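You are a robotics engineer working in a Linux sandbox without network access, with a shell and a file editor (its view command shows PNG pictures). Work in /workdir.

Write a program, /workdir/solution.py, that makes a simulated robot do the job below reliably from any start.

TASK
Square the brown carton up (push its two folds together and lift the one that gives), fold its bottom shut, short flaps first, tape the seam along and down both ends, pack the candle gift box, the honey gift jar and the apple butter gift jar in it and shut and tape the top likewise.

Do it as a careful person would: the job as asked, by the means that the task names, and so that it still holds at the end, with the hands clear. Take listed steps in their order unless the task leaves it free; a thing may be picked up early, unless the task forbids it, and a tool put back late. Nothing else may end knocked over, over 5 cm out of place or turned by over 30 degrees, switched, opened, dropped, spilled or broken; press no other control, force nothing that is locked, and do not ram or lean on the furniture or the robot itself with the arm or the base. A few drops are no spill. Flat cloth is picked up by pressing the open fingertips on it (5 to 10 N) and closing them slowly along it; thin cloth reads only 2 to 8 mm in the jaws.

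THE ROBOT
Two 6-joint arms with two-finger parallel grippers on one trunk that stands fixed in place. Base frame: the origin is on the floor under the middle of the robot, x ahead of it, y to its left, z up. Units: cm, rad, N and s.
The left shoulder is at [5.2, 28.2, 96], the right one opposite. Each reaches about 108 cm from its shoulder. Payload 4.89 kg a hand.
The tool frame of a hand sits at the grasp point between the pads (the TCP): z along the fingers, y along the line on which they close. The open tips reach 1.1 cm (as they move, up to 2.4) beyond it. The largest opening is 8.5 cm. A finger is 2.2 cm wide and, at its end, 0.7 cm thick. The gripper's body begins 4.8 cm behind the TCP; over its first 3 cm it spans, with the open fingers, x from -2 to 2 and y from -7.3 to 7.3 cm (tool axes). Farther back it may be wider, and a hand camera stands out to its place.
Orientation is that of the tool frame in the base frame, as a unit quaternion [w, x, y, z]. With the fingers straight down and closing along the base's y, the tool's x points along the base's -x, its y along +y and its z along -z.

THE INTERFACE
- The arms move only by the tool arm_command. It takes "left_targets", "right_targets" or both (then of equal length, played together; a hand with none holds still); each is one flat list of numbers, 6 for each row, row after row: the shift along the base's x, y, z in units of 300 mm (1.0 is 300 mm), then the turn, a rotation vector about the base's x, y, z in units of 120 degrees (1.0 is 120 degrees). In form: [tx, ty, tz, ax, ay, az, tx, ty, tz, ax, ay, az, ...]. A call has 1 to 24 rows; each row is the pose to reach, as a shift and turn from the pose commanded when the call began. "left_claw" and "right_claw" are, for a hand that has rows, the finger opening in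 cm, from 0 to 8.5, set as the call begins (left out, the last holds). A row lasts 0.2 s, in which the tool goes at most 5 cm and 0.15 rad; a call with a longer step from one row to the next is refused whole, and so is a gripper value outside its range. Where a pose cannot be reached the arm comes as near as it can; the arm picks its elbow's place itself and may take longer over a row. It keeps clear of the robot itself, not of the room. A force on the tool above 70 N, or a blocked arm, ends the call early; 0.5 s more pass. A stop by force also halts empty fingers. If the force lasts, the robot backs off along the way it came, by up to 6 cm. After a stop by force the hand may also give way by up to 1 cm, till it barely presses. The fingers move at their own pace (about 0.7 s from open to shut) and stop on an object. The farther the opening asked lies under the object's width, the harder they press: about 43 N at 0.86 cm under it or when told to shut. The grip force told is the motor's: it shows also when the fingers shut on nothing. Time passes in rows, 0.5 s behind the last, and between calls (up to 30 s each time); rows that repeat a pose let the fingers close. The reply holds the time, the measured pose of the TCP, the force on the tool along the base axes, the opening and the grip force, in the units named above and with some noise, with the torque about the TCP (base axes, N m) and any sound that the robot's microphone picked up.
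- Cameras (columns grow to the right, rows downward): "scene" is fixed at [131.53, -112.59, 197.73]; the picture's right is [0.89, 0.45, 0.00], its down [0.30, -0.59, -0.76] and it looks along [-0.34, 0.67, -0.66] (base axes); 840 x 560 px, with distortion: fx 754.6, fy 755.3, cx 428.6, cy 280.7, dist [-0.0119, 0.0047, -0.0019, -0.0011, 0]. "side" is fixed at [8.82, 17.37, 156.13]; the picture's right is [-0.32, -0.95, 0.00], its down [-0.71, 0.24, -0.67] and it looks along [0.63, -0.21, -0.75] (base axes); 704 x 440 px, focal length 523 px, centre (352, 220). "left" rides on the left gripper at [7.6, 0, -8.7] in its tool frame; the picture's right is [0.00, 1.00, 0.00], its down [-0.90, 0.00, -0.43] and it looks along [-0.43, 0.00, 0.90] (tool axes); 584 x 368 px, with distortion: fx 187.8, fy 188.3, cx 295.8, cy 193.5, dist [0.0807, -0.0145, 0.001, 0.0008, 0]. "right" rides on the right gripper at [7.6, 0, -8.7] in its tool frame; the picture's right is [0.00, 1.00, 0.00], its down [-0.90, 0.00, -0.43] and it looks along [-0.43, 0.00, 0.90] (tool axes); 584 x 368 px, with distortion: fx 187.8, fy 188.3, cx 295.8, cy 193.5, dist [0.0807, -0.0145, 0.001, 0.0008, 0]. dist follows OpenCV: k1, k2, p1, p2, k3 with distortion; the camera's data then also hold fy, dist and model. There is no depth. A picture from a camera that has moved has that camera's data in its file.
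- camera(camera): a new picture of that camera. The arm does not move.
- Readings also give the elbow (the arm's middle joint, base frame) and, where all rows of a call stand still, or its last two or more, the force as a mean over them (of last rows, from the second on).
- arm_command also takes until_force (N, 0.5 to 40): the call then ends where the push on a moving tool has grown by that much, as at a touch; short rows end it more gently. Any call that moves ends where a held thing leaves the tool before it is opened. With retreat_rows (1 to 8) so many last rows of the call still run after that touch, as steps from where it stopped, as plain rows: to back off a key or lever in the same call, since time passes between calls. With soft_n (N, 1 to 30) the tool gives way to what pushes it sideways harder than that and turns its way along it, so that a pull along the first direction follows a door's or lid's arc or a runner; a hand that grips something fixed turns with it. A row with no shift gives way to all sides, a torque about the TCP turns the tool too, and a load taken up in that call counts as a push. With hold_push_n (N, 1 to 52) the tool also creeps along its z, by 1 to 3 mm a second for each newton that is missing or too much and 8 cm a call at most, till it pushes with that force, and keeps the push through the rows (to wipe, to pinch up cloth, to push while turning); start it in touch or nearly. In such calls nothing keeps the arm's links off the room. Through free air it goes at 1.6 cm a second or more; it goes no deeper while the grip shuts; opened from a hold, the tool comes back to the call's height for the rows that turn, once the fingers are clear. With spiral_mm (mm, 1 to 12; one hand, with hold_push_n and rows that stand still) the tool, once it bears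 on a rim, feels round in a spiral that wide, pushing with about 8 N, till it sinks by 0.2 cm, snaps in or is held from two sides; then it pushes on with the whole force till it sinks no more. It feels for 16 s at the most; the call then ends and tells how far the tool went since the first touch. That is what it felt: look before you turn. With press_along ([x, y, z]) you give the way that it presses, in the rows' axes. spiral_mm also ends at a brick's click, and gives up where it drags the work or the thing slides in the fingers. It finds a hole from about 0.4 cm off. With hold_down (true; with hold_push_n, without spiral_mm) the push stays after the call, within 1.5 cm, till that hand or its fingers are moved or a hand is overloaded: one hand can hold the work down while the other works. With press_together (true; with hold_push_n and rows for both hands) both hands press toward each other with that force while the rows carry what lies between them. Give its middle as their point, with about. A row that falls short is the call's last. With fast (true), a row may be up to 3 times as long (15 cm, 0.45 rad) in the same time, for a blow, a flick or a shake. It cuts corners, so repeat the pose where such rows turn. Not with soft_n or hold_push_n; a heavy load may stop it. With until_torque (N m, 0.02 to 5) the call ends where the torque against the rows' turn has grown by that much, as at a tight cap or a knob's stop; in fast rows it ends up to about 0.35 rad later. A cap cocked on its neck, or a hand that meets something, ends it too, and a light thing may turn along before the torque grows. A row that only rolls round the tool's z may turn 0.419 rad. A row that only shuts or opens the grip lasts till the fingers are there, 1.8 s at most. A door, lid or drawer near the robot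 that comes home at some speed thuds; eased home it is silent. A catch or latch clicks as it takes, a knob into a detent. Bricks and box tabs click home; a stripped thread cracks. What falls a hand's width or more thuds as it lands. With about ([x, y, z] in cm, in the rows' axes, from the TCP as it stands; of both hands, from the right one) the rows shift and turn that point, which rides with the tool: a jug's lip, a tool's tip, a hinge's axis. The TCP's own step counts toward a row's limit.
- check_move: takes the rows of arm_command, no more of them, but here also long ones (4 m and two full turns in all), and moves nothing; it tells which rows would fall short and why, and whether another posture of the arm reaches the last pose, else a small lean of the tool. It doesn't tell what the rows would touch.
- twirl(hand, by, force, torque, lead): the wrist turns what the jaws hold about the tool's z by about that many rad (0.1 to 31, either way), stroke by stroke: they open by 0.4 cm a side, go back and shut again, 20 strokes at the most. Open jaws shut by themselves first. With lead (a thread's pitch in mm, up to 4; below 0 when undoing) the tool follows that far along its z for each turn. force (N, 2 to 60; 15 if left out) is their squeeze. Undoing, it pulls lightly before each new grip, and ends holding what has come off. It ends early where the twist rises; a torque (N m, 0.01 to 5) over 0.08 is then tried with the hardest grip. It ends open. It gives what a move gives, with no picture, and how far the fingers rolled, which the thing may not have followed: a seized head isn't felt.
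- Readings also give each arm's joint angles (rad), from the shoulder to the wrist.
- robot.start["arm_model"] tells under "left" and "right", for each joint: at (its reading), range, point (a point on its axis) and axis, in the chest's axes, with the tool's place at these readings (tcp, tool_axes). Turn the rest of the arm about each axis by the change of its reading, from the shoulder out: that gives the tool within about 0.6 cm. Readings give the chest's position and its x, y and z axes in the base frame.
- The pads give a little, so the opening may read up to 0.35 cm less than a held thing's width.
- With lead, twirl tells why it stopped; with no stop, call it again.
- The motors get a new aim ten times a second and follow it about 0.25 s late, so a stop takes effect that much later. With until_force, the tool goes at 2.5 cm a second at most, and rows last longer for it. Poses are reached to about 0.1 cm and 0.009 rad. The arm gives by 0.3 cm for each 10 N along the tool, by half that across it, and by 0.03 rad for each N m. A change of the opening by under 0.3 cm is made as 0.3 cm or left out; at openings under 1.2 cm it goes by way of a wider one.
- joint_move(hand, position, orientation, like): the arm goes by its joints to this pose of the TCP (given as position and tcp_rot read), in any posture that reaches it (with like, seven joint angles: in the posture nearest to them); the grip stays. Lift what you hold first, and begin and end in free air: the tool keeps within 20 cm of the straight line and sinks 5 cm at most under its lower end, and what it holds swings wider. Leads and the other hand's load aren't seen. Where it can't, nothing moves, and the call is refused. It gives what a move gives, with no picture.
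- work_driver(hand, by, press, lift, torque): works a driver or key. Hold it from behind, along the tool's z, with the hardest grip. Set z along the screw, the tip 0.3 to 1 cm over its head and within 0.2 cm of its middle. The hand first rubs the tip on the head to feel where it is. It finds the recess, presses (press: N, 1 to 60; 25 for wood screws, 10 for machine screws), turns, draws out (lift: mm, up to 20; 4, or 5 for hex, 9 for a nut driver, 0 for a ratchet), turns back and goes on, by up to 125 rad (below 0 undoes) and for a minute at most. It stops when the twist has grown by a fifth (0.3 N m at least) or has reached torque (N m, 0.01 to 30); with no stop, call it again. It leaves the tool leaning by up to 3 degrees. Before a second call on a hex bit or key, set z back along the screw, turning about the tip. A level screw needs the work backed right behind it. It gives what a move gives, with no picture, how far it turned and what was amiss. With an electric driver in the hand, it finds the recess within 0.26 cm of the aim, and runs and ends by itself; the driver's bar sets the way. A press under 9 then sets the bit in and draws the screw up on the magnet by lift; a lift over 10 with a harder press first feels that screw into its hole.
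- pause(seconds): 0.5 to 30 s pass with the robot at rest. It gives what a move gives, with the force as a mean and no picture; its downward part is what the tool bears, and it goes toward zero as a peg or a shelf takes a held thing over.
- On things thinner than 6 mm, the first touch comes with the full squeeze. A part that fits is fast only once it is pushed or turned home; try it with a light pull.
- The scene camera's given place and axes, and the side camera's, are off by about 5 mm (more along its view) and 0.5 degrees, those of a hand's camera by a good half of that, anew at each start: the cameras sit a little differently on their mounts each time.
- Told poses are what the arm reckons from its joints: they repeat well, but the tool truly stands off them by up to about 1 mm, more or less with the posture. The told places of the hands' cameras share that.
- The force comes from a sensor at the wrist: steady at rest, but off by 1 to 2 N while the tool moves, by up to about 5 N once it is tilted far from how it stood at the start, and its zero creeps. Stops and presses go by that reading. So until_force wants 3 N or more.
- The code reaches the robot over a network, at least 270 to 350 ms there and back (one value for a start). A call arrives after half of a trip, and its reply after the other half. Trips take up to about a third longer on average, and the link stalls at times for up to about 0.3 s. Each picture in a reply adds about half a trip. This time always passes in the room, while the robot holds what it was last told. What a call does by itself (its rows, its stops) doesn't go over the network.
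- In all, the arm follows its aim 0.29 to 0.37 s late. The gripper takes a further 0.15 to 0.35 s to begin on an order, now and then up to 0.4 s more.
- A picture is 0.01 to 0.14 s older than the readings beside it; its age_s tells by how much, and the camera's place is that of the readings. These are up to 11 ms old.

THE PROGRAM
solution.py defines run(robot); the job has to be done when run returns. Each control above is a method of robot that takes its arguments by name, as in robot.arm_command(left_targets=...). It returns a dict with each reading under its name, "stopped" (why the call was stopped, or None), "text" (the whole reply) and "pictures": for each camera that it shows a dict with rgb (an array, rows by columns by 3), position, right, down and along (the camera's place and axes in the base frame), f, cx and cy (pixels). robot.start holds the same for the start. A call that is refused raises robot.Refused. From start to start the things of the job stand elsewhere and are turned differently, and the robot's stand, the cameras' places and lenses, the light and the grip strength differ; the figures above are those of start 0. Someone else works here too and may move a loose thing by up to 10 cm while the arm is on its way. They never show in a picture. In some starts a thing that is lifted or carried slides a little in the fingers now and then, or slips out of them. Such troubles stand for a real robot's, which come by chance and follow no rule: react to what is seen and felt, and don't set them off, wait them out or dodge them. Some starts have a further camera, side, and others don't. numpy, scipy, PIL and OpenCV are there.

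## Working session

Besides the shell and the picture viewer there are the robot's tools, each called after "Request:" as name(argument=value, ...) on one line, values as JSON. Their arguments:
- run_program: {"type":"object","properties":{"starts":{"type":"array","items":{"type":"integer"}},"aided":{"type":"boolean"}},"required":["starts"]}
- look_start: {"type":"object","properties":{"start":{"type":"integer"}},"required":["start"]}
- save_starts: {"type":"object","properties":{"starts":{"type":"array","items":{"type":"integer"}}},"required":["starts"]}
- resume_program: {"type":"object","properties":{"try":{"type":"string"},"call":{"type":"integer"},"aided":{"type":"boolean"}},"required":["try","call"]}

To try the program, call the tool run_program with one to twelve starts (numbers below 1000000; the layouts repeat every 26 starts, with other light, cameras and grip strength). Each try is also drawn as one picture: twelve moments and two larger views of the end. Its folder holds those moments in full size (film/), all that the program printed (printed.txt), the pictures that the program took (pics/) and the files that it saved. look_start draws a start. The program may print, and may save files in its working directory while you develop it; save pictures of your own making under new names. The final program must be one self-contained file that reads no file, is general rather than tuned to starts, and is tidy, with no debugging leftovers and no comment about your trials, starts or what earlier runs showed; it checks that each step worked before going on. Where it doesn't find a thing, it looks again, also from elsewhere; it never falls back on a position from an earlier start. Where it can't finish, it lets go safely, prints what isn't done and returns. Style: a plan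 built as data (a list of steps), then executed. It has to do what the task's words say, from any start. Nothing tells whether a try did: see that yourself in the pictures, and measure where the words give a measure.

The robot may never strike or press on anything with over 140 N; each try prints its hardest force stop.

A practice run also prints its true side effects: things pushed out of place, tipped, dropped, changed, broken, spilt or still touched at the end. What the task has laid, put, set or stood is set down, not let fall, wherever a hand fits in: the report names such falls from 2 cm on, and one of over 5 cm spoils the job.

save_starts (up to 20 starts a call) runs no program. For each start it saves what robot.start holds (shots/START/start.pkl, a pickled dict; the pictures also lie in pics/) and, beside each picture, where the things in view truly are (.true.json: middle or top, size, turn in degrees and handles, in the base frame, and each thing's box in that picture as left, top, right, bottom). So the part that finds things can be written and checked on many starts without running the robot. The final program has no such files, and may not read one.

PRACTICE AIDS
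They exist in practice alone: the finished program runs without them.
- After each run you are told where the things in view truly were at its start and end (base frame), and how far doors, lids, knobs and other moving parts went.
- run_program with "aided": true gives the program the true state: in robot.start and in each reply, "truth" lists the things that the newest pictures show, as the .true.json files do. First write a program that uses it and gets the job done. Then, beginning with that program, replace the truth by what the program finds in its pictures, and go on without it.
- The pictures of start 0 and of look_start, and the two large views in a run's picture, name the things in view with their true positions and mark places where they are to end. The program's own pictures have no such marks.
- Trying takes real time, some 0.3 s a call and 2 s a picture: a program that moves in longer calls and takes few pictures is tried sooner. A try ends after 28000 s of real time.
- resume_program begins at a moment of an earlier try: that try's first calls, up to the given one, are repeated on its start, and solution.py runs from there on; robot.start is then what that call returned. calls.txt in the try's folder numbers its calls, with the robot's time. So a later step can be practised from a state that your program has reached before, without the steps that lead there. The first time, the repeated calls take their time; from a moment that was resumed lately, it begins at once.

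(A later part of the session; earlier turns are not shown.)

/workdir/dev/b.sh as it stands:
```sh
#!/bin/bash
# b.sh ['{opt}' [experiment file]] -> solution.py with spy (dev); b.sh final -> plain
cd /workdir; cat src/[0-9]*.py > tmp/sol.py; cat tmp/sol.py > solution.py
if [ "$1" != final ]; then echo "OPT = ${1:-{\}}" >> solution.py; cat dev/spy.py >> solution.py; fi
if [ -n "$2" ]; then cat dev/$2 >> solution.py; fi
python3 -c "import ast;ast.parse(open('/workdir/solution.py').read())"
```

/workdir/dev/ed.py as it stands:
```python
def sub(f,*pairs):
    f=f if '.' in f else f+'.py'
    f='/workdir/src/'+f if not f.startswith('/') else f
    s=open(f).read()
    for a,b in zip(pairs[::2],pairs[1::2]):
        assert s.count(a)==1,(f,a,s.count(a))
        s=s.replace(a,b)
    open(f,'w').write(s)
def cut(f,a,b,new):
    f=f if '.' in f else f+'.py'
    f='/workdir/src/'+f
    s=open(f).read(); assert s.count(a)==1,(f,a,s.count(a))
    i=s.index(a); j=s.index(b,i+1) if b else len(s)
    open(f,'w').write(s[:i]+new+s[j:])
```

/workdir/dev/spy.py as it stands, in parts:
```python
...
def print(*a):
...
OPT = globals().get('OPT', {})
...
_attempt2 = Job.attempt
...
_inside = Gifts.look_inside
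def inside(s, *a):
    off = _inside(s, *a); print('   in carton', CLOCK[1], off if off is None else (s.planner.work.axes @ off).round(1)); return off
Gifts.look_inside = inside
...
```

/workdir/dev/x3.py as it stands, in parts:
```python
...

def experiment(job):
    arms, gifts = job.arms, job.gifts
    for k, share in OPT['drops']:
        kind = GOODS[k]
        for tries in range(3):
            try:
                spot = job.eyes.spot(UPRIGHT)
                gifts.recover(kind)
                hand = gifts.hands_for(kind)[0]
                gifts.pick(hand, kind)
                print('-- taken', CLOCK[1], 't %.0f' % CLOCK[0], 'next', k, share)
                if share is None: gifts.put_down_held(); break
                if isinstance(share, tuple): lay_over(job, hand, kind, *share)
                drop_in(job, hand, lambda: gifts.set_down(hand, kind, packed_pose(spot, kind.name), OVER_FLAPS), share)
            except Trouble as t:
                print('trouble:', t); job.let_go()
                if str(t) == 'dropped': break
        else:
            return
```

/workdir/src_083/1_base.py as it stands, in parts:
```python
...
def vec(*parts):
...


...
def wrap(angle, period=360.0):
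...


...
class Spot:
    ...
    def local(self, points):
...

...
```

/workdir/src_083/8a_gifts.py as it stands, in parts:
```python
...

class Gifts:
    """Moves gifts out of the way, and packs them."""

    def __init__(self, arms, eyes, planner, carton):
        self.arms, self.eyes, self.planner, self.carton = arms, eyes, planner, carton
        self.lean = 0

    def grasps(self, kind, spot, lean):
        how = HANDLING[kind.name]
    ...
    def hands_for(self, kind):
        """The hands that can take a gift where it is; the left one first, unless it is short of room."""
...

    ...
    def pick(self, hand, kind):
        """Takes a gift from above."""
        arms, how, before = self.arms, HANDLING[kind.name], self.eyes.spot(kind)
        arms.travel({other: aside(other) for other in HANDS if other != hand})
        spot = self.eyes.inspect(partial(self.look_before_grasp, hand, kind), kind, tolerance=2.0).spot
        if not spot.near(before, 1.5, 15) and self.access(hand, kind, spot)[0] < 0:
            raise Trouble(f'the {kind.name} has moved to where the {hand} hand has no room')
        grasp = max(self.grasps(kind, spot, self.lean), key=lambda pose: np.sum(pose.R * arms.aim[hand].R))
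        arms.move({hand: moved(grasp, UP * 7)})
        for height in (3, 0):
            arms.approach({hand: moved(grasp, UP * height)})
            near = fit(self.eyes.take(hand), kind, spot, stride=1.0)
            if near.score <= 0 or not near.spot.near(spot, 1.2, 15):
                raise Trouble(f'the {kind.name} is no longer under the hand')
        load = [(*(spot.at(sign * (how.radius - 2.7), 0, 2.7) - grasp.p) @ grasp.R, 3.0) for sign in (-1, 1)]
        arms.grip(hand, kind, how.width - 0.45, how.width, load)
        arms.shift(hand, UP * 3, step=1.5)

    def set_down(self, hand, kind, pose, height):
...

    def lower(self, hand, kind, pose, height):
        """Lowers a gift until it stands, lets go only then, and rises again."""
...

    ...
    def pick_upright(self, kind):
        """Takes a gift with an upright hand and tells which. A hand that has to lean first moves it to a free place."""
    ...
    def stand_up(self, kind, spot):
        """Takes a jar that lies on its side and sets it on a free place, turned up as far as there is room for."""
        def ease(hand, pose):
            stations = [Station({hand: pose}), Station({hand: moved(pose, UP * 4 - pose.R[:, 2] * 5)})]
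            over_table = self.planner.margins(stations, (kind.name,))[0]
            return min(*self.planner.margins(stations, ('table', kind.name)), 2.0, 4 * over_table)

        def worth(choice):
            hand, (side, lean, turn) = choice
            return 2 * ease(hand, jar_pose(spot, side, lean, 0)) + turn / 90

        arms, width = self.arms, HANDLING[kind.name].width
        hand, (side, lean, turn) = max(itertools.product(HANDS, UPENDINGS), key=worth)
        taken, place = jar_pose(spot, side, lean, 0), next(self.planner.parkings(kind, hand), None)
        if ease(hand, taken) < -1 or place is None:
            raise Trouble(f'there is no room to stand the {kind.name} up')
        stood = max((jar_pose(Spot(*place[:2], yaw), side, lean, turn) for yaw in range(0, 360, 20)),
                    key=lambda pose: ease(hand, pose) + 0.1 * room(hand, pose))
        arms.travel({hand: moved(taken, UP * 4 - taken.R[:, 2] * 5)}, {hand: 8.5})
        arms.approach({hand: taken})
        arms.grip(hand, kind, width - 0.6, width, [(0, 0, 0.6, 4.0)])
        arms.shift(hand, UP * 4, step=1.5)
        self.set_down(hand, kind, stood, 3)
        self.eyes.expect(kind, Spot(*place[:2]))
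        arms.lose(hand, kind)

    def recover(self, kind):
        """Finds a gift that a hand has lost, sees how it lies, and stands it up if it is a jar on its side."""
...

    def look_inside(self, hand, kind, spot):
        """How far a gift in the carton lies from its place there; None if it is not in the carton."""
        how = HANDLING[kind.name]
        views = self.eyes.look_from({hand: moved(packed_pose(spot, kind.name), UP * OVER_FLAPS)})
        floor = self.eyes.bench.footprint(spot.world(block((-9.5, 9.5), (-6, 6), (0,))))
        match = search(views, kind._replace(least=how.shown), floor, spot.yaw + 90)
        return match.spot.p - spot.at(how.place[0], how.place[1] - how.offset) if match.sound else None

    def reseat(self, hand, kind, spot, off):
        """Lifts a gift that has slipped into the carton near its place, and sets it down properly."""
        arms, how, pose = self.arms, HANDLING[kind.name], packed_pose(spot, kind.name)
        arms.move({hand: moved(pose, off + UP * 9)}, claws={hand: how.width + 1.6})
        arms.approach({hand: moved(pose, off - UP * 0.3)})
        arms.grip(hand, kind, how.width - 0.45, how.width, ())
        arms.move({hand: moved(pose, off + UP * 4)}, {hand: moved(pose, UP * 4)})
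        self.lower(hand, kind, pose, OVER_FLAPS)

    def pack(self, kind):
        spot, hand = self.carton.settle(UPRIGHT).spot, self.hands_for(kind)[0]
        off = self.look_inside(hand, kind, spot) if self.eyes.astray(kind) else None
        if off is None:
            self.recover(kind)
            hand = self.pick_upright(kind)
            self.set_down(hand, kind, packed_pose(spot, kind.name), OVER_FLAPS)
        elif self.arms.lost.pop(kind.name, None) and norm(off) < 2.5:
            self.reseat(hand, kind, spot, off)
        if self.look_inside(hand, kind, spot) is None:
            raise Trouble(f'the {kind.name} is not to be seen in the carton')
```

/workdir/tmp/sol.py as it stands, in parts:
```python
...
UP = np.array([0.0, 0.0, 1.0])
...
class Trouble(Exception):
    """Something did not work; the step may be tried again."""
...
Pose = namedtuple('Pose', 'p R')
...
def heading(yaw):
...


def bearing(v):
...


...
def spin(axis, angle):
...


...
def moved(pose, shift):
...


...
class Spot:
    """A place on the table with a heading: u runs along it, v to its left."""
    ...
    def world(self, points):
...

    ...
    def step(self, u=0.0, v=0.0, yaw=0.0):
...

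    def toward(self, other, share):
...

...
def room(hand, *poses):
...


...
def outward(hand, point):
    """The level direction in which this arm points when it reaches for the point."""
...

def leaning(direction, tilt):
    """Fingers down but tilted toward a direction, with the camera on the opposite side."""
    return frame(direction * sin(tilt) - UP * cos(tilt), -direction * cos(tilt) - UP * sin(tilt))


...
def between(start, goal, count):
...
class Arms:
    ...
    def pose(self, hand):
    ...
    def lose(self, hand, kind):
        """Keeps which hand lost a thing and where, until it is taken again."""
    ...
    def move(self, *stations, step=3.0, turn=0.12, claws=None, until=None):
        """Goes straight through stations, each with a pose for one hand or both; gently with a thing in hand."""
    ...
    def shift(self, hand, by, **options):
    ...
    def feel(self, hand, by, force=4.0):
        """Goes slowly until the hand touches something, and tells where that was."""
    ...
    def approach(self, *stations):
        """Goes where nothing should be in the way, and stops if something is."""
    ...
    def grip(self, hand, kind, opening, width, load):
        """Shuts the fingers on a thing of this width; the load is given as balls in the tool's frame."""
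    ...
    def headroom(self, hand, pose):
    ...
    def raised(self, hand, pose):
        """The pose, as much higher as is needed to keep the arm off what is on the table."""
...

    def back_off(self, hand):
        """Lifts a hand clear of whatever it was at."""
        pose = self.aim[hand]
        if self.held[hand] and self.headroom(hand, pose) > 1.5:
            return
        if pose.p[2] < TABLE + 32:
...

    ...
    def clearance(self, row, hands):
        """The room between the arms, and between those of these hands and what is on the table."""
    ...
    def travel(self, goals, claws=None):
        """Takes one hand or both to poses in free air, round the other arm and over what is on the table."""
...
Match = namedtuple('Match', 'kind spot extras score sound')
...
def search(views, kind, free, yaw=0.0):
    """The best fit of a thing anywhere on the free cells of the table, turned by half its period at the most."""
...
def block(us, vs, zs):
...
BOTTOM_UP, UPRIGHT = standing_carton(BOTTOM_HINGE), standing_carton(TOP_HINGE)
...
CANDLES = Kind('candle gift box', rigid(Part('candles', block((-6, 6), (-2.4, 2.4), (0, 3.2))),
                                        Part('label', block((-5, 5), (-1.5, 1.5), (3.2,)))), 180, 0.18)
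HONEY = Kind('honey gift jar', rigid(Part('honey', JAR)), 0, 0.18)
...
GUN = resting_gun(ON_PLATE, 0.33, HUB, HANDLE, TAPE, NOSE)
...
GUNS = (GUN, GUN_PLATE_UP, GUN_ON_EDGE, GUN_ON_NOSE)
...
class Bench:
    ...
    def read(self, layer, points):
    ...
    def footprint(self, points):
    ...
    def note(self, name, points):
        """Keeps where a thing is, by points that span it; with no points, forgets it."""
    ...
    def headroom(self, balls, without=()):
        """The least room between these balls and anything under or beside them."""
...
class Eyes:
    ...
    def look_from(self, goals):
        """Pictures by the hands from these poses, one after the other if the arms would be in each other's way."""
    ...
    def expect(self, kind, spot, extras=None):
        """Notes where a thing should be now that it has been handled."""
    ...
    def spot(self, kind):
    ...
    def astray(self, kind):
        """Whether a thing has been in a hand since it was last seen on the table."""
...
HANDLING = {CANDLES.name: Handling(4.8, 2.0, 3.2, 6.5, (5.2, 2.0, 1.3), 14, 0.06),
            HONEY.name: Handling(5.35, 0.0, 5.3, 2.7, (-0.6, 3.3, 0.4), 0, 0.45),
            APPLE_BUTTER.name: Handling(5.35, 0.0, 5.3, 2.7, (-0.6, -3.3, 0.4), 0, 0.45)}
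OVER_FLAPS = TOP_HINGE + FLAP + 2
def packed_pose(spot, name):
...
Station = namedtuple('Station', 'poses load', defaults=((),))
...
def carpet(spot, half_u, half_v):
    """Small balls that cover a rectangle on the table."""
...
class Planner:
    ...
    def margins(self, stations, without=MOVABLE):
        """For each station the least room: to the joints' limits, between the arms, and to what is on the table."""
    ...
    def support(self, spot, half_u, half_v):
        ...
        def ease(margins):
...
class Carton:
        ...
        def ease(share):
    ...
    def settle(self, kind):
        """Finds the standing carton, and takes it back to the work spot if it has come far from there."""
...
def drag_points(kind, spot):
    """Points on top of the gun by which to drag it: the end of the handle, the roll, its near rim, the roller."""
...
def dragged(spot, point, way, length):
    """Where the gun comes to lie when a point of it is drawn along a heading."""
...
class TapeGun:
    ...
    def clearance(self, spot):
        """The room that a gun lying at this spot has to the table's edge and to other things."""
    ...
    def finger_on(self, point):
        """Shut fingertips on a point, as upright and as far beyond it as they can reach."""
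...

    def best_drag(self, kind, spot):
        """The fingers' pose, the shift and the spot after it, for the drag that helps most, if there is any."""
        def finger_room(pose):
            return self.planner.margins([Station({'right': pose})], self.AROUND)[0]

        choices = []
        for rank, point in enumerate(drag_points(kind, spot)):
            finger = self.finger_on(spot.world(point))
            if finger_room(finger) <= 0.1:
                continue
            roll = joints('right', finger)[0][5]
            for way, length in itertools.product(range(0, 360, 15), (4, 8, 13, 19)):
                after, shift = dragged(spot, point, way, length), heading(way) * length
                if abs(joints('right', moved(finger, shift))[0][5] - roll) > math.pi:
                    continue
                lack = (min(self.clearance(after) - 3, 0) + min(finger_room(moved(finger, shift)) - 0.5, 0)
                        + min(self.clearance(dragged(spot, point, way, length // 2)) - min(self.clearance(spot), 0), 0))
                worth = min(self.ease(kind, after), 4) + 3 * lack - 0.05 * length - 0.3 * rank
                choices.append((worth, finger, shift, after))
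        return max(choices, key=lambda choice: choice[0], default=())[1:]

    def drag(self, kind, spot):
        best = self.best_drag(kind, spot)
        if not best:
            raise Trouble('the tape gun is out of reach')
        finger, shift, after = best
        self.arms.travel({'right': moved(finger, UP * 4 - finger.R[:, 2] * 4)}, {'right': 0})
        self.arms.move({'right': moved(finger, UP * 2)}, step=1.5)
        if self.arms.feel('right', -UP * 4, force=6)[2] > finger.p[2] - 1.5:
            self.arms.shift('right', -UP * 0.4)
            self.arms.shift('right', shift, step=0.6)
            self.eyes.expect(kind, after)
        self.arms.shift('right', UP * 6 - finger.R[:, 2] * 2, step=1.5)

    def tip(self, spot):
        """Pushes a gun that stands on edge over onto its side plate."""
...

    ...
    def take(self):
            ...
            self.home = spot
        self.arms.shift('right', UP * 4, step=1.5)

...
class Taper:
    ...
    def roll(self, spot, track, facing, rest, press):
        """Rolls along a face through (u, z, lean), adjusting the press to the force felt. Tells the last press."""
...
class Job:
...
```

```bash
cd /workdir; cp -r src src_092; cp tmp/solution_092.py tmp/sol_old.py; cd dev; python3 - <<'E'
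from ed import *
cut('8b_gun','    def best_drag(self, kind, spot):','    def tip(self, spot):','''    def best_drag(self, kind, spot):
        """The fingers' first and last pose, and the spot after it, for the drag that helps most, if there is any."""
        def has_room(pose):
            return self.planner.margins([Station({'right': pose})], self.AROUND)[0] > 0.1

        choices = []
        for rank, point in enumerate(drag_points(kind, spot)):
            first = self.finger_on(spot.world(point))
            for way, length in itertools.product(range(0, 360, 15), (4, 8, 13, 19)) if has_room(first) else ():
                after, last = dragged(spot, point, way, length), swept('right', first, heading(way) * length)
                if has_room(last):
                    halfway = self.clearance(dragged(spot, point, way, length // 2))
                    lack = min(self.clearance(after) - 3, 0) + min(halfway - min(self.clearance(spot), 0), 0)
                    worth = min(self.ease(kind, after), 4) + 3 * lack - 0.05 * length - 0.3 * rank
                    choices.append((worth, first, last, after))
        return max(choices, key=lambda choice: choice[0], default=())[1:]

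    def drag(self, kind, spot):
        best = self.best_drag(kind, spot)
        if not best:
            raise Trouble('the tape gun is out of reach')
        arms, (first, last, after) = self.arms, best
        arms.travel({'right': moved(first, UP * 4 - first.R[:, 2] * 4)}, {'right': 0})
        arms.move({'right': moved(first, UP * 2)}, step=1.5)
        early = arms.feel('right', -UP * 4, force=6)[2] - first.p[2]
        if early > -1.5:
            arms.shift('right', -UP * 0.4)
            arms.move({'right': moved(last, UP * (early - 0.4))}, step=0.6)
            self.eyes.expect(kind, after)
        arms.shift('right', UP * 6 - first.R[:, 2] * 2, step=1.5)

''')
sub('2_arms','''def leaning(direction, tilt):''','''def swept(hand, pose, shift):
    """The pose, shifted over the table and turned along with the arm, so that the wrist need not roll."""
    turn = bearing(outward(hand, pose.p + shift)) - bearing(outward(hand, pose.p))
    return Pose(pose.p + shift, spin(UP, turn) @ pose.R)


def leaning(direction, tilt):''')
E
cd ..; dev/b.sh final; cd tmp; cat > t43.py <<'E'
import sys,pickle,glob,time,importlib,numpy as np
import sol,sol_old
class R:
    def __init__(s,d): s.start=d
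D=pickle.load(open('/workdir/shots/0/start.pkl','rb'))
def load(m,f):
    j=m.Job(R(D)); ks=[k for k in vars(m).values() if isinstance(k,m.Kind)]
    d=pickle.load(open(f,'rb')); P=lambda t:t and m.Spot(*t)
    j.bench.__dict__.update(d['bench'])
    for n,(k,s,e) in d['known'].items():
        kk=ks[k] if ks[k].name==n else [x for x in ks if x.name==n][0]
        j.eyes.known[n]=m.Match(kk,P(s),e,0,False)
    j.planner.square,j.planner.work,j.planner.busy=P(d['plan'][0]),P(d['plan'][1]),d['plan'][2]
    return j
states={}
for f in sorted(glob.glob('../runs/0[6-9]*/state_*.pkl')):
    if pickle.load(open(f,'rb'))['what']=='tape the bottom' and int(f.split('_')[-1][:-4])<200: states[int(f.split('start')[1].split('/')[0])%26]=f
def sim(m,f,ki,s):
    j=load(m,f); g=j.gun; k=m.GUNS[ki]; s=m.Spot(*s); n=0; cut=0
    for i in range(12):
        j.eyes.expect(k,s); ease=g.ease(k,s)
        if k in (m.GUN,m.GUN_ON_NOSE) and ease>1: return 'ok%d%s'%(n,'!'*cut)
        if k is m.GUN_PLATE_UP and ease>1: k=m.GUN
        elif k in (m.GUN_ON_EDGE,m.GUN_ON_NOSE) and g.ease(m.GUN_ON_EDGE,s)>1: k=m.GUN; s=s.step(0,-9)
        else:
            b=g.best_drag(k,s)
            if not b: return 'FAR%d'%n
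            n+=1; last=b[1] if isinstance(b[1],m.Pose) else m.moved(b[0],b[1])
            path=m.between(b[0],last,10); bad=[i for i,p in enumerate(path) if m.room('right',p)<-0.35]
            if bad: cut+=1; s=s.toward(b[2],bad[0]/10)
            else: s=b[2]
    return 'LOOP'
if __name__=='__main__':
  if sys.argv[1]=='init':
    for L,f in sorted(states.items()):
        j=load(sol,f); s=j.eyes.spot(sol.GUN); t=(*s.p[:2],s.yaw)
        ds=[m.Job and load(m,f).gun.best_drag(m.GUN,m.Spot(*t)) for m in (sol_old,sol)] if j.gun.ease(sol.GUN,s)<=1 else []
        if ds: print(L,np.round(t),sim(sol_old,f,0,t),sim(sol,f,0,t),[np.round((*d[2].p[:2],d[2].yaw)) if d else None for d in ds],flush=True)
    print(sorted(states))
  else:
    rng=np.random.default_rng(int(sys.argv[1])); n=0
    while n<int(sys.argv[2]):
        L=rng.choice(list(states)); f=states[L]; j=load(sol,f); p=j.planner; b=j.bench; b.note(sol.GUN.name,None)
        s=p.work.step(rng.uniform(5,55),rng.uniform(-12,30),rng.uniform(0,360)); ki=rng.choice([0,0,0,1,2])
        if p.support(s.step(8),12,3)>1 and b.headroom(sol.carpet(s.step(9),15,5),('table',))>0 and j.gun.ease(sol.GUNS[ki],s)<=1:
            n+=1; t=(*s.p[:2],s.yaw); print(L,ki,np.round(t),sim(sol_old,f,ki,t),sim(sol,f,ki,t),flush=True)
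E
(timeout 560 python3 t43.py init > a.txt 2>&1 & timeout 560 python3 t43.py 1 70 > b.txt 2>&1; wait); cat a.txt; awk '{print $(NF-1), $NF}' b.txt | sort | uniq -c
```

```text
1 [105. -52.  52.] ok1 ok1 [array([102., -52.,  38.]), array([102., -52.,  38.])]
2 [108. -53.  36.] ok1 ok1 [array([103., -50.,   8.]), array([103., -50.,   8.])]
3 [109. -53.  66.] ok1 ok1 [array([101., -49.,  19.]), array([103., -47.,  17.])]
5 [109. -34.  30.] ok1 ok1 [array([102., -35.,  18.]), array([102., -35.,  18.])]
6 [110. -37.  66.] ok1 ok1 [array([100., -37.,  24.]), array([104., -31.,  18.])]
7 [116. -47.  41.] ok1 ok1 [array([103., -38., -17.]), array([103., -38., -17.])]
9 [116. -42.  68.] ok1 ok1 [array([101., -41.,  12.]), array([101., -41.,  12.])]
10 [111. -44.  62.] ok1 ok1 [array([101., -44.,  21.]), array([104., -38.,  13.])]
14 [105. -37.  74.] ok1 ok1 [array([100., -34.,  43.]), array([100., -34.,  43.])]
17 [110. -36.  46.] ok1 ok1 [array([104., -34.,  19.]), array([104., -34.,  19.])]
19 [114. -36.  75.] ok1 ok1 [array([ 99., -34.,  15.]), array([ 99., -34.,  15.])]
20 [102. -56.  55.] ok1 ok1 [array([101., -54.,  40.]), array([101., -54.,  40.])]
21 [108. -40.  61.] ok1 ok1 [array([103., -38.,  31.]), array([103., -38.,  31.])]
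24 [113. -37.  61.] ok1 ok1 [array([103., -36.,  20.]), array([105., -34.,  15.])]
25 [122. -41.  79.] FAR0 FAR0 [None, None]
[0, 1, 2, 3, 4, 5, 6, 7, 8, 9, 10, 11, 12, 13, 14, 15, 16, 17, 18, 19, 20, 21, 22, 23, 24, 25]
      9 FAR0 FAR0
      1 LOOP LOOP
      3 LOOP ok2
      2 LOOP ok3
      1 LOOP ok4
     37 ok1 ok1
      1 ok1 ok2
      1 ok1! ok1
      2 ok2 ok1
      7 ok2 ok2
      2 ok2! ok1
      1 ok2! ok2
      1 ok3 ok1
      1 ok5! ok2
      1 ok6! ok2
```

```bash
cd /workdir; grep "LOOP LOOP" tmp/b.txt; sed -n '/^class Spot/,/^def lifted/p' src/1_base.py | head -70; cd dev; python3 - <<'E'
from ed import *
sub('2_arms','''    def back_off(self, hand):''','''    def lift(self, hand, height):
        """Lifts what a hand has just taken by this much, or as far as is needed to clear what stands next to it."""
        self.move({hand: self.raised(hand, moved(self.aim[hand], UP * height))}, step=1.5)

    def back_off(self, hand):''')
sub('8a_gifts',"arms.shift(hand, UP * 3, step=1.5)","arms.lift(hand, 3)",
    "arms.shift(hand, UP * 4, step=1.5)","arms.lift(hand, 4)",
    '''class Gifts:''','''def misplaced(kind, spot, lies):
    """Whether a gift that lies there in the carton is in the way of the other gifts or of a short flap."""
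    u, v = spot.local(lies.p)[:2] - HANDLING[kind.name].place[:2]
    return u < -0.7 if kind is CANDLES else abs(u) > 1.5 or (-v if kind is HONEY else v) > 0.9


class Gifts:''')
sub('8b_gun',"self.arms.shift('right', UP * 4, step=1.5)","self.arms.lift('right', 4)")
cut('8a_gifts','    def look_inside(self',None,'''    def look_inside(self, hand, kind, spot):
        """Where a gift lies in the carton; None if it is not in there."""
        views = self.eyes.look_from({hand: moved(packed_pose(spot, kind.name), UP * OVER_FLAPS)})
        floor = self.eyes.bench.footprint(spot.world(block((-9.5, 9.5), (-6, 6), (0,))))
        match = search(views, kind._replace(least=HANDLING[kind.name].shown), floor, spot.yaw + 90)
        return match.spot if match.sound else None

    def reseat(self, hand, kind, spot, lies):
        """Lifts a gift that lies off its place in the carton, and sets it down where it belongs."""
        arms, how, pose = self.arms, HANDLING[kind.name], packed_pose(spot, kind.name)
        yaw = spot.yaw + (wrap(lies.yaw - spot.yaw - 90, kind.period) if kind.period else 0)
        grasp = packed_pose(Spot(*lies.p[:2], yaw).step(-how.place[0], how.offset - how.place[1]), kind.name)
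        arms.move({hand: moved(grasp, UP * OVER_FLAPS)}, claws={hand: how.width + 1.4})
        arms.approach({hand: moved(grasp, -UP * 0.3)})
        arms.grip(hand, kind, how.width - 0.45, how.width, ())
        arms.move({hand: moved(grasp, UP * 2)}, {hand: moved(pose, UP * 2)}, step=0.6)
        self.lower(hand, kind, pose, OVER_FLAPS)

    def pack(self, kind):
        spot, hand = self.carton.settle(UPRIGHT).spot, self.hands_for(kind)[0]
        if not self.eyes.astray(kind) or not self.look_inside(hand, kind, spot):
            self.recover(kind)
            hand = self.pick_upright(kind)
            self.set_down(hand, kind, packed_pose(spot, kind.name), OVER_FLAPS)
            spot = self.carton.settle(UPRIGHT).spot
        lies = self.look_inside(hand, kind, spot)
        if lies and misplaced(kind, spot, lies):
            self.reseat(hand, kind, spot, lies)
            lies = self.look_inside(hand, kind, spot)
        if not lies:
            raise Trouble(f'the {kind.name} is not to be seen in the carton')

''')
s=open('spy.py').read()
s=s.replace("""    off = _inside(s, *a); print('   in carton', CLOCK[1], off if off is None else (s.planner.work.axes @ off).round(1)); return off""",
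"""    lies = _inside(s, *a); how = HANDLING[a[1].name]
    print('   in carton', CLOCK[1], lies and (a[2].local(lies.p) - (how.place[0], how.place[1] - how.offset, 0)).round(1), lies and round(wrap(lies.yaw - a[2].yaw - 90, 180)), lies and misplaced(a[1], a[2], lies)); return lies""")
open('spy.py','w').write(s)
open('x_reseat.py','w').write('''
def experiment(job):
    job.bench.note(CANDLES.name, None)
    wrong = dict(OPT.get('wrong', {}))
    _down = Gifts.set_down
    def down(s, hand, kind, pose, height):
        if height == OVER_FLAPS and kind.name in wrong:
            pose = moved(pose, s.planner.work.axes.T @ vec(*wrong.pop(kind.name), 0))
        return _down(s, hand, kind, pose, height)
    Gifts.set_down = down
    plan = job.plan(); names = [s.what for s in plan]
    for step in plan[names.index('pack the candle gift box'):names.index('fold the long top flaps')]:
        if not _attempt2(job, step): return
''')
E
cd ..; tail -c 300 src/8a_gifts.py | cat -A | tail -4; dev/b.sh "{'resume':('093_start135',305),'state':254,'wrong':{'honey gift jar':(-0.8,-2.0),'apple butter gift jar':(-1.9,0)}}" x_reseat.py
```

```text
14 0 [ 85.   3. 149.] LOOP LOOP
class Spot:
    """A place on the table with a heading: u runs along it, v to its left."""

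    def __init__(self, x, y, yaw=0.0):
        self.p, self.yaw = vec(x, y, TABLE), yaw
        self.u, self.v = heading(yaw), heading(yaw + 90)
        self.axes = np.array([self.u, self.v, UP])

    def at(self, u=0.0, v=0.0, z=0.0):
        return self.p + vec(u, v, z) @ self.axes

    def world(self, points):
        return self.p + np.asarray(points) @ self.axes

    def local(self, points):
        return (points - self.p) @ self.axes.T

    def step(self, u=0.0, v=0.0, yaw=0.0):
        return Spot(*self.at(u, v)[:2], self.yaw + yaw)

    def toward(self, other, share):
        return Spot(*(self.p + (other.p - self.p) * share)[:2], self.yaw + wrap(other.yaw - self.yaw) * share)

    def near(self, other, distance, angle=180.0):
        return norm(other.p - self.p) <= distance and abs(wrap(other.yaw - self.yaw)) <= angle


            lies = self.look_inside(hand, kind, spot)$
        if not lies:$
            raise Trouble(f'the {kind.name} is not to be seen in the carton')$
$
```

Request:
resume_program(try="093_start135", call=305)

```text
start 135: the program ran to its end; ended at 1108 s after 101 calls; force stops 0; side effects: none; picture: runs/095_start135/film.png
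truly, at the start (base frame, cm): brown carton middle [74.1, -10.1, 74.2], turned -44.0 degrees; candle gift box middle [66.8, 16.4, 75.6], turned -161.0 degrees; brown carton inside top [70.6, -13.6, 81.8], turned -44.0 degrees; honey gift jar middle [70.0, 31.6, 77.0], turned 102.0 degrees; apple butter gift jar middle [50.4, 12.0, 77.0], turned -52.0 degrees; brown carton left bottom flap middle [65.3, -14.1, 74.8], turned to 0.0 degrees (shut 90.0, open 0.0); brown carton front bottom flap middle [67.5, -16.8, 74.2], turned to 0.0 degrees (shut 90.0, open 0.0); brown carton left wall middle [71.6, -7.6, 74.8], turned to 2.0 degrees (shut 90.0, open 0.0); brown carton back bottom flap middle [78.2, -27.3, 75.1], turned to 0.0 degrees (shut 90.0, open 0.0); brown carton right bottom flap middle [81.0, -29.5, 74.4], turned to -0.0 degrees (shut 90.0, open 0.0); brown carton back wall middle [84.8, -20.6, 75.1], turned to 178.0 degrees (shut 90.0, open 0.0); brown carton left top flap middle [77.8, -1.2, 74.8], turned to 0.0 degrees (shut 90.0, open 0.0); brown carton front top flap middle [80.6, -3.4, 74.2], turned to 0.0 degrees (shut 90.0, open 0.0); brown carton right wall middle [87.3, -23.0, 74.4], turned to 2.0 degrees (shut 90.0, open 0.0)
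truly, at the end (base frame, cm): brown carton middle [73.3, 0.7, 79.7], turned -46.0 degrees; candle gift box middle [71.4, -8.6, 76.3], turned 45.0 degrees; brown carton inside top [67.8, -4.6, 74.8], turned -46.0 degrees; honey gift jar middle [69.4, -1.7, 77.5], turned 146.0 degrees; apple butter gift jar middle [63.4, -5.6, 77.6], turned -161.0 degrees; brown carton right top flap middle [72.9, -10.1, 85.0], turned to 88.7 degrees (shut 90.0, open 0.0); brown carton left top flap middle [62.8, 0.6, 84.7], turned to 92.9 degrees (shut 90.0, open 0.0); brown carton back top flap middle [60.5, -12.0, 88.1], turned to -43.3 degrees (shut 90.0, open 0.0); brown carton front top flap middle [75.1, 2.5, 88.2], turned to -41.8 degrees (shut 90.0, open 0.0); brown carton left wall middle [60.1, 3.3, 79.7], turned to 89.0 degrees (shut 90.0, open 0.0); brown carton right wall middle [75.6, -12.8, 79.7], turned to 89.0 degrees (shut 90.0, open 0.0); brown carton back wall middle [62.4, -10.2, 79.7], turned to 91.0 degrees (shut 90.0, open 0.0); brown carton left bottom flap middle [62.8, 0.6, 74.5], turned to 89.7 degrees (shut 90.0, open 0.0); brown carton back bottom flap middle [65.2, -7.5, 74.2], turned to 90.0 degrees (shut 90.0, open 0.0); brown carton front bottom flap middle [70.5, -2.0, 74.2], turned to 90.0 degrees (shut 90.0, open 0.0)
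truly, parts that move: brown carton left bottom flap turns from 90 (shut) to 0 (open) degrees: 0 at the start, 0 to 146.5 on the way, 89.7 at the end; brown carton front bottom flap turns from 90 (shut) to 0 (open) degrees: 0 at the start, 0 to 90.4 on the way, 90 at the end; brown carton left wall turns from 90 (shut) to 0 (open) degrees: 2 at the start, 2 to 133.9 on the way, 89 at the end; brown carton back bottom flap turns from 90 (shut) to 0 (open) degrees: 0 at the start, 0 to 90.4 on the way, 90 at the end; brown carton right bottom flap turns from 90 (shut) to 0 (open) degrees: -0 at the start, -0 to 154.7 on the way, 89.7 at the end; brown carton back wall turns from 90 (shut) to 0 (open) degrees: 178 at the start, 46.1 to 178 on the way, 91 at the end; brown carton left top flap turns from 90 (shut) to 0 (open) degrees: 0 at the start, 0 to 152.8 on the way, 92.9 at the end; brown carton front top flap turns from 90 (shut) to 0 (open) degrees: 0 at the start, -79.1 to 1.1 on the way, -41.8 at the end
```

```bash
cd /workdir; dev/b.sh final; cut -c1-150 runs/095_start135/log.txt; grep -E "reseat" runs/095_start135/forces.txt | sed 's/ r \[.*g[0-9]* / /' | cut -c1-130
```

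```text
== pack the candle gift box call 305 t 820
   see 309 upright 68.1 -7.3 -57 [0, -4, -44, -40] s927.24  [-999, -999, -999, -999]
   see 318 upright 67.5 -4.6 -46 [-2, 9, -44, -39] s998.51  [-999, -999, -999, -999]
   in carton 320 [-2.4  0.2  0. ] 3 True
   in carton 322 [-2.5  0.1  0. ] 3 True
   in carton 332 [0.4 0.  0. ] 0 False
== pack the honey gift jar call 332 t 886
   see 335 upright 67.4 -4.6 -46 [-18, 10, -44, -39] s999.88  [-999, -999, -999, -999]
   see 339 honey  69.7 31.8 0  s24.28 
   see 357 upright 67.4 -4.6 -46 [-18, 12, -44, -39] s1018.54  [-999, -999, -999, -999]
   in carton 359 [-0.4 -1.8  0. ] 0 True
   in carton 369 [-0.   0.1  0. ] 0 False
== pack the apple butter gift jar call 369 t 988
   see 372 upright 67.4 -4.6 -46 [-18, 12, -44, -38] s1017.07  [-999, -999, -999, -999]
   see 376 apple  42.1 18.1 0  s27.92 
   see 394 upright 67.4 -4.6 -46 [-18, 14, -44, -39] s1014.84  [-999, -999, -999, -999]
   in carton 396 [-1.2 -0.2  0. ] 0 False
== fold the short top flaps call 396 t 1060
   see 399 upright 67.4 -4.6 -46 [-18, 14, -44, -38] s1015.02  [-999, -999, -999, -999]
Not done: pack the candle gift box; pack the honey gift jar; pack the apple butter gift jar; fold the short top flaps; fold the long top flaps; tape t
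323 860 pack.reseat l [ 2.3  2.1 25.2] F[-1 -1  3] w6.2 g0 
324 866 reseat.approach l [ 2.3  2.1 13.3] F[-1 -1  3] w6.2 g0 
325 871 reseat.approach l [2.2 2.2 4.2] F[-1 -1  3] w6.2 g0 
326 874 reseat.grip l [2.2 2.2 4.2] F[-1 -1  2] w5.0 g18 
327 877 pack.reseat l [4.8 2.  6.5] F[-1 -1  1] w5.0 g18 
328 879 reseat.lower l [4.8 2.  4.5] F[-1 -1  3] w4.9 g18 stopped in row 6 (left hand): the force on the tool changed 
330 884 reseat.lower l [ 4.8  2.  25.1] F[-1 -1  2] w5.8 g0 
360 963 pack.reseat l [-1.5  1.5 26.4] F[0 1 2] w6.7 g0 
361 969 reseat.approach l [-1.5  1.5 14.4] F[0 0 2] w6.7 g0 
362 973 reseat.approach l [-1.5  1.5  5.4] F[0 0 2] w6.7 g0 
363 976 reseat.grip l [-1.5  1.5  5.4] F[0 0 2] w5.4 g18 
364 978 pack.reseat l [-1.   3.3  7.7] F[ 0  0 -1] w5.4 g17 
365 981 reseat.lower l [-1.   3.3  5.4] F[0 0 1] w5.4 g17 stopped in row 7 (left hand): the force on the tool changed 
367 986 reseat.lower l [-1.   3.3 26.4] F[0 0 1] w6.3 g0 
```

```bash
cd /workdir; dev/b.sh "{'resume':('093_start135',186),'state':111,'dropped':True,'until':'lay the carton on its side'}"
```

```text
(no output)
```

Request:
resume_program(try="092_start135", call=186)

```text
start 135: the program ran to its end; ended at 2374 s after 758 calls; force stops 0; side effects: none; picture: runs/096_start135/film.png
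truly, at the start (base frame, cm): brown carton middle [74.1, -10.1, 74.2], turned -44.0 degrees; candle gift box middle [66.8, 16.4, 75.6], turned -161.0 degrees; brown carton inside top [70.6, -13.6, 81.8], turned -44.0 degrees; honey gift jar middle [70.0, 31.6, 77.0], turned 102.0 degrees; apple butter gift jar middle [50.4, 12.0, 77.0], turned -52.0 degrees; brown carton left bottom flap middle [65.3, -14.1, 74.8], turned to 0.0 degrees (shut 90.0, open 0.0); brown carton front bottom flap middle [67.5, -16.8, 74.2], turned to 0.0 degrees (shut 90.0, open 0.0); brown carton left wall middle [71.6, -7.6, 74.8], turned to 2.0 degrees (shut 90.0, open 0.0); brown carton back bottom flap middle [78.2, -27.3, 75.1], turned to 0.0 degrees (shut 90.0, open 0.0); brown carton right bottom flap middle [81.0, -29.5, 74.4], turned to -0.0 degrees (shut 90.0, open 0.0); brown carton back wall middle [84.8, -20.6, 75.1], turned to 178.0 degrees (shut 90.0, open 0.0); brown carton left top flap middle [77.8, -1.2, 74.8], turned to 0.0 degrees (shut 90.0, open 0.0); brown carton front top flap middle [80.6, -3.4, 74.2], turned to 0.0 degrees (shut 90.0, open 0.0); brown carton right wall middle [87.3, -23.0, 74.4], turned to 2.0 degrees (shut 90.0, open 0.0)
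truly, at the end (base frame, cm): brown carton middle [58.2, -6.7, 87.1], turned -43.0 degrees; candle gift box middle [52.4, 32.0, 75.6], turned -180.0 degrees; brown carton inside top [63.4, -1.1, 92.1], turned -43.0 degrees; honey gift jar middle [70.0, 31.6, 77.0], turned 102.0 degrees; apple butter gift jar middle [42.2, 17.9, 77.0], turned -52.0 degrees; red tape gun middle [88.1, -23.7, 78.9], turned 141.0 degrees; brown carton left wall middle [55.4, 6.5, 87.1], turned to 88.9 degrees (shut 90.0, open 0.0); brown carton left bottom flap middle [58.1, 3.8, 92.2], turned to 92.0 degrees (shut 90.0, open 0.0); brown carton back bottom flap middle [66.2, 1.6, 92.7], turned to 90.5 degrees (shut 90.0, open 0.0)
truly, parts that move: brown carton left bottom flap turns from 90 (shut) to 0 (open) degrees: 0 at the start, 0 to 92.7 on the way, 92 at the end; brown carton front bottom flap turns from 90 (shut) to 0 (open) degrees: 0 at the start, 0 to 90.5 on the way, 90.4 at the end; brown carton left wall turns from 90 (shut) to 0 (open) degrees: 2 at the start, 2 to 89.1 on the way, 88.9 at the end; brown carton back bottom flap turns from 90 (shut) to 0 (open) degrees: 0 at the start, 0 to 90.5 on the way, 90.5 at the end; brown carton right bottom flap turns from 90 (shut) to 0 (open) degrees: -0 at the start, -0 to 94.6 on the way, 94.2 at the end; brown carton back wall turns from 90 (shut) to 0 (open) degrees: 178 at the start, 90.9 to 178 on the way, 91.1 at the end; brown carton left top flap turns from 90 (shut) to 0 (open) degrees: 0 at the start, 0 to 0 on the way, -0 at the end; brown carton front top flap turns from 90 (shut) to 0 (open) degrees: 0 at the start, -0.2 to 1.4 on the way, 0.1 at the end
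```

```bash
cd /workdir; cut -c1-150 runs/096_start135/log.txt; cat > dev/x_lean.py <<'E'

def experiment(job):
    job.bench.note(CANDLES.name, None); job.arms.lose('left', CANDLES)
    plan = job.plan(); names = [s.what for s in plan]
    for step in plan[names.index('pack the candle gift box'):names.index('pack the apple butter gift jar')]:
        if not _attempt2(job, step): return
E
dev/b.sh "{'resume':('093_start135',270),'state':254}" x_lean.py
```

```text
== tape the bottom call 186 t 514
   see 188 botup 66.8 -4.5 -46 [12, 76, 58, 53] s423.55  [-999, -999, -999, -999]
   see 192 gun 115.7 -24.5 129  s223.23 
   seek 192 tape gun True
   see 195 botup 66.6 -4.3 -46 [31, 76, 58, 52] s835.17  [-999, -999, -999, -999]
   see 199 gun 115.8 -24.4 129  s206.84 
   do 200 drag
   see 212 gun 114.6 -21.2 127  s214.91 
   see 216 gun 114.6 -21.2 127  s210.68 
   do 217 drag
   see 230 gun 102.2 -33.3 135  s229.13 
   see 234 gun 102.2 -33.3 135  s237.23 
   do 235 drag
   see 247 gun 106.1 -30.6 106  s221.49 
   see 251 gun 106.1 -30.5 106  s225.20 
   do 252 drag
   see 264 gun 95.4 -23.4 96  s267.98 
   seek 264 tape gun True
   see 268 gun 95.4 -23.5 96  s251.80 
   do 269 drag
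   see 281 gun 93.3 -19.9 96  s260.04 
   see 283 gun 93.3 -20.2 96  s127.10 
   see 291 botup 66.9 -4.4 -46 [-5, 80, 57, 55] s421.86  [-999, -999, -999, -999]
tape the bottom: a pose is out of reach
letting go: a pose is out of reach
   see 358 botup 66.4 -5.1 -50 [90, 90, 90, 90] s418.16  [-999, -999, -999, -999]
   see 362 gun-edge 94.7 -44.3 118  s102.26 
   seek 362 tape gun True
   tight start 362 look_over.look_from.travel [41.5 -5.9]
tape the bottom: the tape gun has slipped from the right hand
   see 368 gun-edge 96.0 -29.5 141  s330.78 
   see 372 gun-edge 96.2 -29.6 142  s316.71 
   do 373 drag
   tight start 380 look_over.look_from.travel [41.6 -6. ]
   see 385 gun-edge 95.9 -29.3 142  s320.50 
   see 389 gun-edge 96.2 -29.6 142  s320.27 
   do 390 drag
   tight start 397 look_over.look_from.travel [41.6 -6. ]
   see 402 gun-edge 96.1 -29.6 143  s324.16 
   see 406 gun-edge 96.1 -29.6 142  s315.43 
   do 407 drag
   tight start 414 look_over.look_from.travel [41.6 -6. ]
   see 419 gun-edge 95.9 -29.4 142  s318.62 
   see 423 gun-edge 96.1 -29.6 142  s314.02 
   do 424 drag
   tight start 431 look_over.look_from.travel [41.6 -6. ]
   see 436 gun-edge 96.0 -29.4 142  s318.37 
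   see 440 gun-edge 96.1 -29.6 142  s315.02 
   do 441 drag
   tight start 448 look_over.look_from.travel [41.6 -6.1]
   see 453 gun-edge 96.1 -29.5 143  s323.08 
   see 457 gun-edge 96.1 -29.6 142  s315.24 
   do 458 drag
   tight start 465 look_over.look_from.travel [41.6 -6. ]
   see 470 gun-edge 95.9 -29.4 142  s319.63 
   see 474 gun-edge 96.1 -29.6 142  s310.85 
   do 475 drag
   tight start 482 look_over.look_from.travel [41.6 -6. ]
   see 487 gun-edge 95.8 -29.3 142  s318.22 
   see 491 gun-edge 96.0 -29.5 142  s315.43 
   do 492 drag
   tight start 499 look_over.look_from.travel [41.6 -6. ]
   see 504 gun-edge 95.8 -29.3 142  s319.11 
   see 508 gun-edge 96.0 -29.5 142  s312.55 
   do 509 drag
   tight start 516 look_over.look_from.travel [41.6 -6.1]
   see 521 gun-edge 95.8 -29.3 142  s319.13 
   see 525 gun-edge 96.0 -29.5 142  s313.54 
   do 526 drag
   tight start 533 look_over.look_from.travel [41.6 -6. ]
   see 538 gun-edge 95.8 -29.3 142  s317.45 
   see 542 gun-edge 96.0 -29.5 142  s315.82 
   do 543 drag
   tight start 550 look_over.look_from.travel [41.6 -6.1]
   see 555 gun-edge 95.8 -29.3 142  s320.12 
   see 559 gun-edge 96.0 -29.5 142  s311.97 
   do 560 drag
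tape the bottom: the tape gun does not come to lie where it can be taken
   see 573 gun-edge 95.7 -29.3 142  s318.42 
   see 577 gun-edge 95.9 -29.5 142  s310.61 
   do 578 drag
   tight start 585 look_over.look_from.travel [41.6 -6.1]
   see 590 gun-edge 95.7 -29.3 142  s317.68 
   see 594 gun-edge 95.9 -29.5 142  s311.92 
   do 595 drag
   tight start 602 look_over.look_from.travel [41.6 -6.1]
   see 607 gun-edge 95.7 -29.3 142  s318.00 
   see 611 gun-edge 95.8 -29.5 142  s307.95 
   do 612 drag
   tight start 619 look_over.look_from.travel [41.6 -6. ]
   see 624 gun-edge 95.6 -29.3 142  s319.07 
   see 628 gun-edge 95.8 -29.5 142  s307.08 
   do 629 drag
   tight start 636 look_over.look_from.travel [41.6 -6.1]
   see 641 gun-edge 95.5 -29.1 142  s319.57 
   see 645 gun-edge 95.7 -29.3 142  s305.73 
   do 646 drag
   tight start 653 look_over.look_from.travel [41.6 -1.1]
   see 658 gun-edge 95.5 -29.2 141  s326.31 
   see 662 gun-edge 95.7 -29.3 142  s306.02 
   do 663 drag
   tight start 670 look_over.look_from.travel [41.6 -1.1]
   see 675 gun-edge 95.5 -29.2 141  s325.73 
   see 679 gun-edge 95.7 -29.4 142  s305.82 
   do 680 drag
   tight start 687 look_over.look_from.travel [41.6 -1.1]
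   see 692 gun-edge 95.5 -29.2 141  s325.90 
   see 696 gun-edge 95.6 -29.3 142  s305.45 
   do 697 drag
   tight start 704 look_over.look_from.travel [41.6 -1.1]
   see 709 gun-edge 95.5 -29.2 141  s324.88 
   see 713 gun-edge 95.6 -29.3 142  s301.83 
   do 714 drag
   tight start 721 look_over.look_from.travel [41.6 -1.1]
   see 726 gun-edge 95.4 -29.1 141  s325.19 
   see 730 gun-edge 95.6 -29.3 142  s304.15 
   do 731 drag
   tight start 738 look_over.look_from.travel [41.6 -1.1]
   see 743 gun-edge 95.4 -29.2 141  s324.69 
   see 747 gun-edge 95.6 -29.3 142  s302.92 
   do 748 drag
   tight start 755 look_over.look_from.travel [41.6 -1.1]
   see 760 gun-edge 95.4 -29.1 141  s324.52 
   see 764 gun-edge 95.5 -29.3 142  s304.71 
   do 765 drag
tape the bottom: the tape gun does not come to lie where it can be taken
   see 778 gun-edge 95.4 -29.1 141  s322.97 
   see 782 gun-edge 95.5 -29.2 142  s301.09 
   do 783 drag
   tight start 790 look_over.look_from.travel [41.6 -1.1]
   see 795 gun-edge 95.5 -29.2 142  s314.48 
   see 799 gun-edge 95.5 -29.3 142  s300.19 
   do 800 drag
   tight start 807 look_over.look_from.travel [41.7 -1.1]
   see 812 gun-edge 95.4 -29.2 142  s306.14 
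   see 816 gun-edge 95.4 -29.2 142  s301.60 
   do 817 drag
   tight start 824 look_over.look_from.travel [41.7 -1.1]
   see 829 gun-edge 95.4 -29.2 142  s309.74 
   see 833 gun-edge 95.4 -29.2 142  s300.63 
   do 834 drag
   tight start 841 look_over.look_from.travel [41.7 -1.1]
   see 846 gun-edge 95.4 -29.1 142  s308.53 
   see 850 gun-edge 95.5 -29.2 142  s300.41 
   do 851 drag
   tight start 858 look_over.look_from.travel [41.7 -1.1]
   see 863 gun-edge 95.4 -29.1 142  s307.65 
   see 867 gun-edge 95.4 -29.1 142  s299.66 
   do 868 drag
   tight start 875 look_over.look_from.travel [41.7 -1.1]
   see 880 gun-edge 95.4 -29.2 142  s306.73 
   see 884 gun-edge 95.4 -29.2 142  s297.83 
   do 885 drag
   tight start 892 look_over.look_from.travel [41.7 -1.1]
   see 897 gun-edge 95.3 -29.1 142  s307.93 
   see 901 gun-edge 95.4 -29.2 142  s299.64 
   do 902 drag
   tight start 909 look_over.look_from.travel [41.7 -1.1]
   see 914 gun-edge 95.3 -29.1 141  s308.67 
   see 918 gun-edge 95.3 -29.2 141  s300.00 
   do 919 drag
   tight start 926 look_over.look_from.travel [41.7 -1. ]
   see 931 gun-edge 95.3 -29.1 141  s307.01 
   see 935 gun-edge 95.3 -29.1 142  s299.14 
   do 936 drag
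   tight start 943 look_over.look_from.travel [41.7 -1.4]
   tight start 943 look_over.look_from.travel [41.7 -1.4]
   tight start 943 look_over.look_from.travel [41.7 -1.4]
tape the bottom: there is no free way for the arms
Not done: tape the bottom; lay the carton on its side; stand it on its bottom; spread the long top flaps; pack the candle gift box; pack the honey gif
```

Request:
resume_program(try="093_start135", call=270)

```text
start 135: the program ran to its end; ended at 907 s after 65 calls; force stops 0; side effects: candle gift box was let fall 2 cm into its place; picture: runs/097_start135/film.png
truly, at the start (base frame, cm): brown carton middle [74.1, -10.1, 74.2], turned -44.0 degrees; candle gift box middle [66.8, 16.4, 75.6], turned -161.0 degrees; brown carton inside top [70.6, -13.6, 81.8], turned -44.0 degrees; honey gift jar middle [70.0, 31.6, 77.0], turned 102.0 degrees; apple butter gift jar middle [50.4, 12.0, 77.0], turned -52.0 degrees; brown carton left bottom flap middle [65.3, -14.1, 74.8], turned to 0.0 degrees (shut 90.0, open 0.0); brown carton front bottom flap middle [67.5, -16.8, 74.2], turned to 0.0 degrees (shut 90.0, open 0.0); brown carton left wall middle [71.6, -7.6, 74.8], turned to 2.0 degrees (shut 90.0, open 0.0); brown carton back bottom flap middle [78.2, -27.3, 75.1], turned to 0.0 degrees (shut 90.0, open 0.0); brown carton right bottom flap middle [81.0, -29.5, 74.4], turned to -0.0 degrees (shut 90.0, open 0.0); brown carton back wall middle [84.8, -20.6, 75.1], turned to 178.0 degrees (shut 90.0, open 0.0); brown carton left top flap middle [77.8, -1.2, 74.8], turned to 0.0 degrees (shut 90.0, open 0.0); brown carton front top flap middle [80.6, -3.4, 74.2], turned to 0.0 degrees (shut 90.0, open 0.0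); brown carton right wall middle [87.3, -23.0, 74.4], turned to 2.0 degrees (shut 90.0, open 0.0)
truly, at the end (base frame, cm): brown carton middle [73.2, -0.1, 79.7], turned -49.0 degrees; candle gift box middle [69.9, -9.9, 76.3], turned 37.0 degrees; brown carton inside top [67.4, -5.2, 74.8], turned -49.0 degrees; honey gift jar middle [69.4, -2.3, 77.4], turned 145.0 degrees; apple butter gift jar middle [42.3, 17.9, 77.0], turned -51.0 degrees; brown carton right top flap middle [74.9, -13.7, 88.7], turned to -0.0 degrees (shut 90.0, open 0.0); brown carton front top flap middle [75.1, 1.6, 88.1], turned to -43.4 degrees (shut 90.0, open 0.0); brown carton left top flap middle [60.1, 3.1, 88.7], turned to -0.0 degrees (shut 90.0, open 0.0); brown carton back top flap middle [59.8, -12.2, 88.1], turned to -43.5 degrees (shut 90.0, open 0.0); brown carton right wall middle [74.9, -13.7, 79.7], turned to 88.9 degrees (shut 90.0, open 0.0); brown carton left wall middle [60.1, 3.1, 79.7], turned to 88.9 degrees (shut 90.0, open 0.0); brown carton back wall middle [61.8, -10.5, 79.7], turned to 91.1 degrees (shut 90.0, open 0.0); brown carton front bottom flap middle [70.3, -2.6, 74.2], turned to 90.2 degrees (shut 90.0, open 0.0); brown carton left bottom flap middle [62.7, 0.3, 74.6], turned to 89.9 degrees (shut 90.0, open 0.0); brown carton right bottom flap middle [72.3, -10.8, 74.6], turned to 89.9 degrees (shut 90.0, open 0.0); brown carton back bottom flap middle [64.7, -7.9, 74.2], turned to 90.2 degrees (shut 90.0, open 0.0)
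truly, parts that move: brown carton left bottom flap turns from 90 (shut) to 0 (open) degrees: 0 at the start, 0 to 146.5 on the way, 89.9 at the end; brown carton front bottom flap turns from 90 (shut) to 0 (open) degrees: 0 at the start, 0 to 90.4 on the way, 90.2 at the end; brown carton left wall turns from 90 (shut) to 0 (open) degrees: 2 at the start, 2 to 133.9 on the way, 88.9 at the end; brown carton back bottom flap turns from 90 (shut) to 0 (open) degrees: 0 at the start, 0 to 90.4 on the way, 90.2 at the end; brown carton right bottom flap turns from 90 (shut) to 0 (open) degrees: -0 at the start, -0 to 154.7 on the way, 89.9 at the end; brown carton back wall turns from 90 (shut) to 0 (open) degrees: 178 at the start, 46.1 to 178 on the way, 91.1 at the end; brown carton left top flap turns from 90 (shut) to 0 (open) degrees: 0 at the start, 0 to 0 on the way, -0 at the end; brown carton front top flap turns from 90 (shut) to 0 (open) degrees: 0 at the start, -79.1 to 1.1 on the way, -43.4 at the end
```

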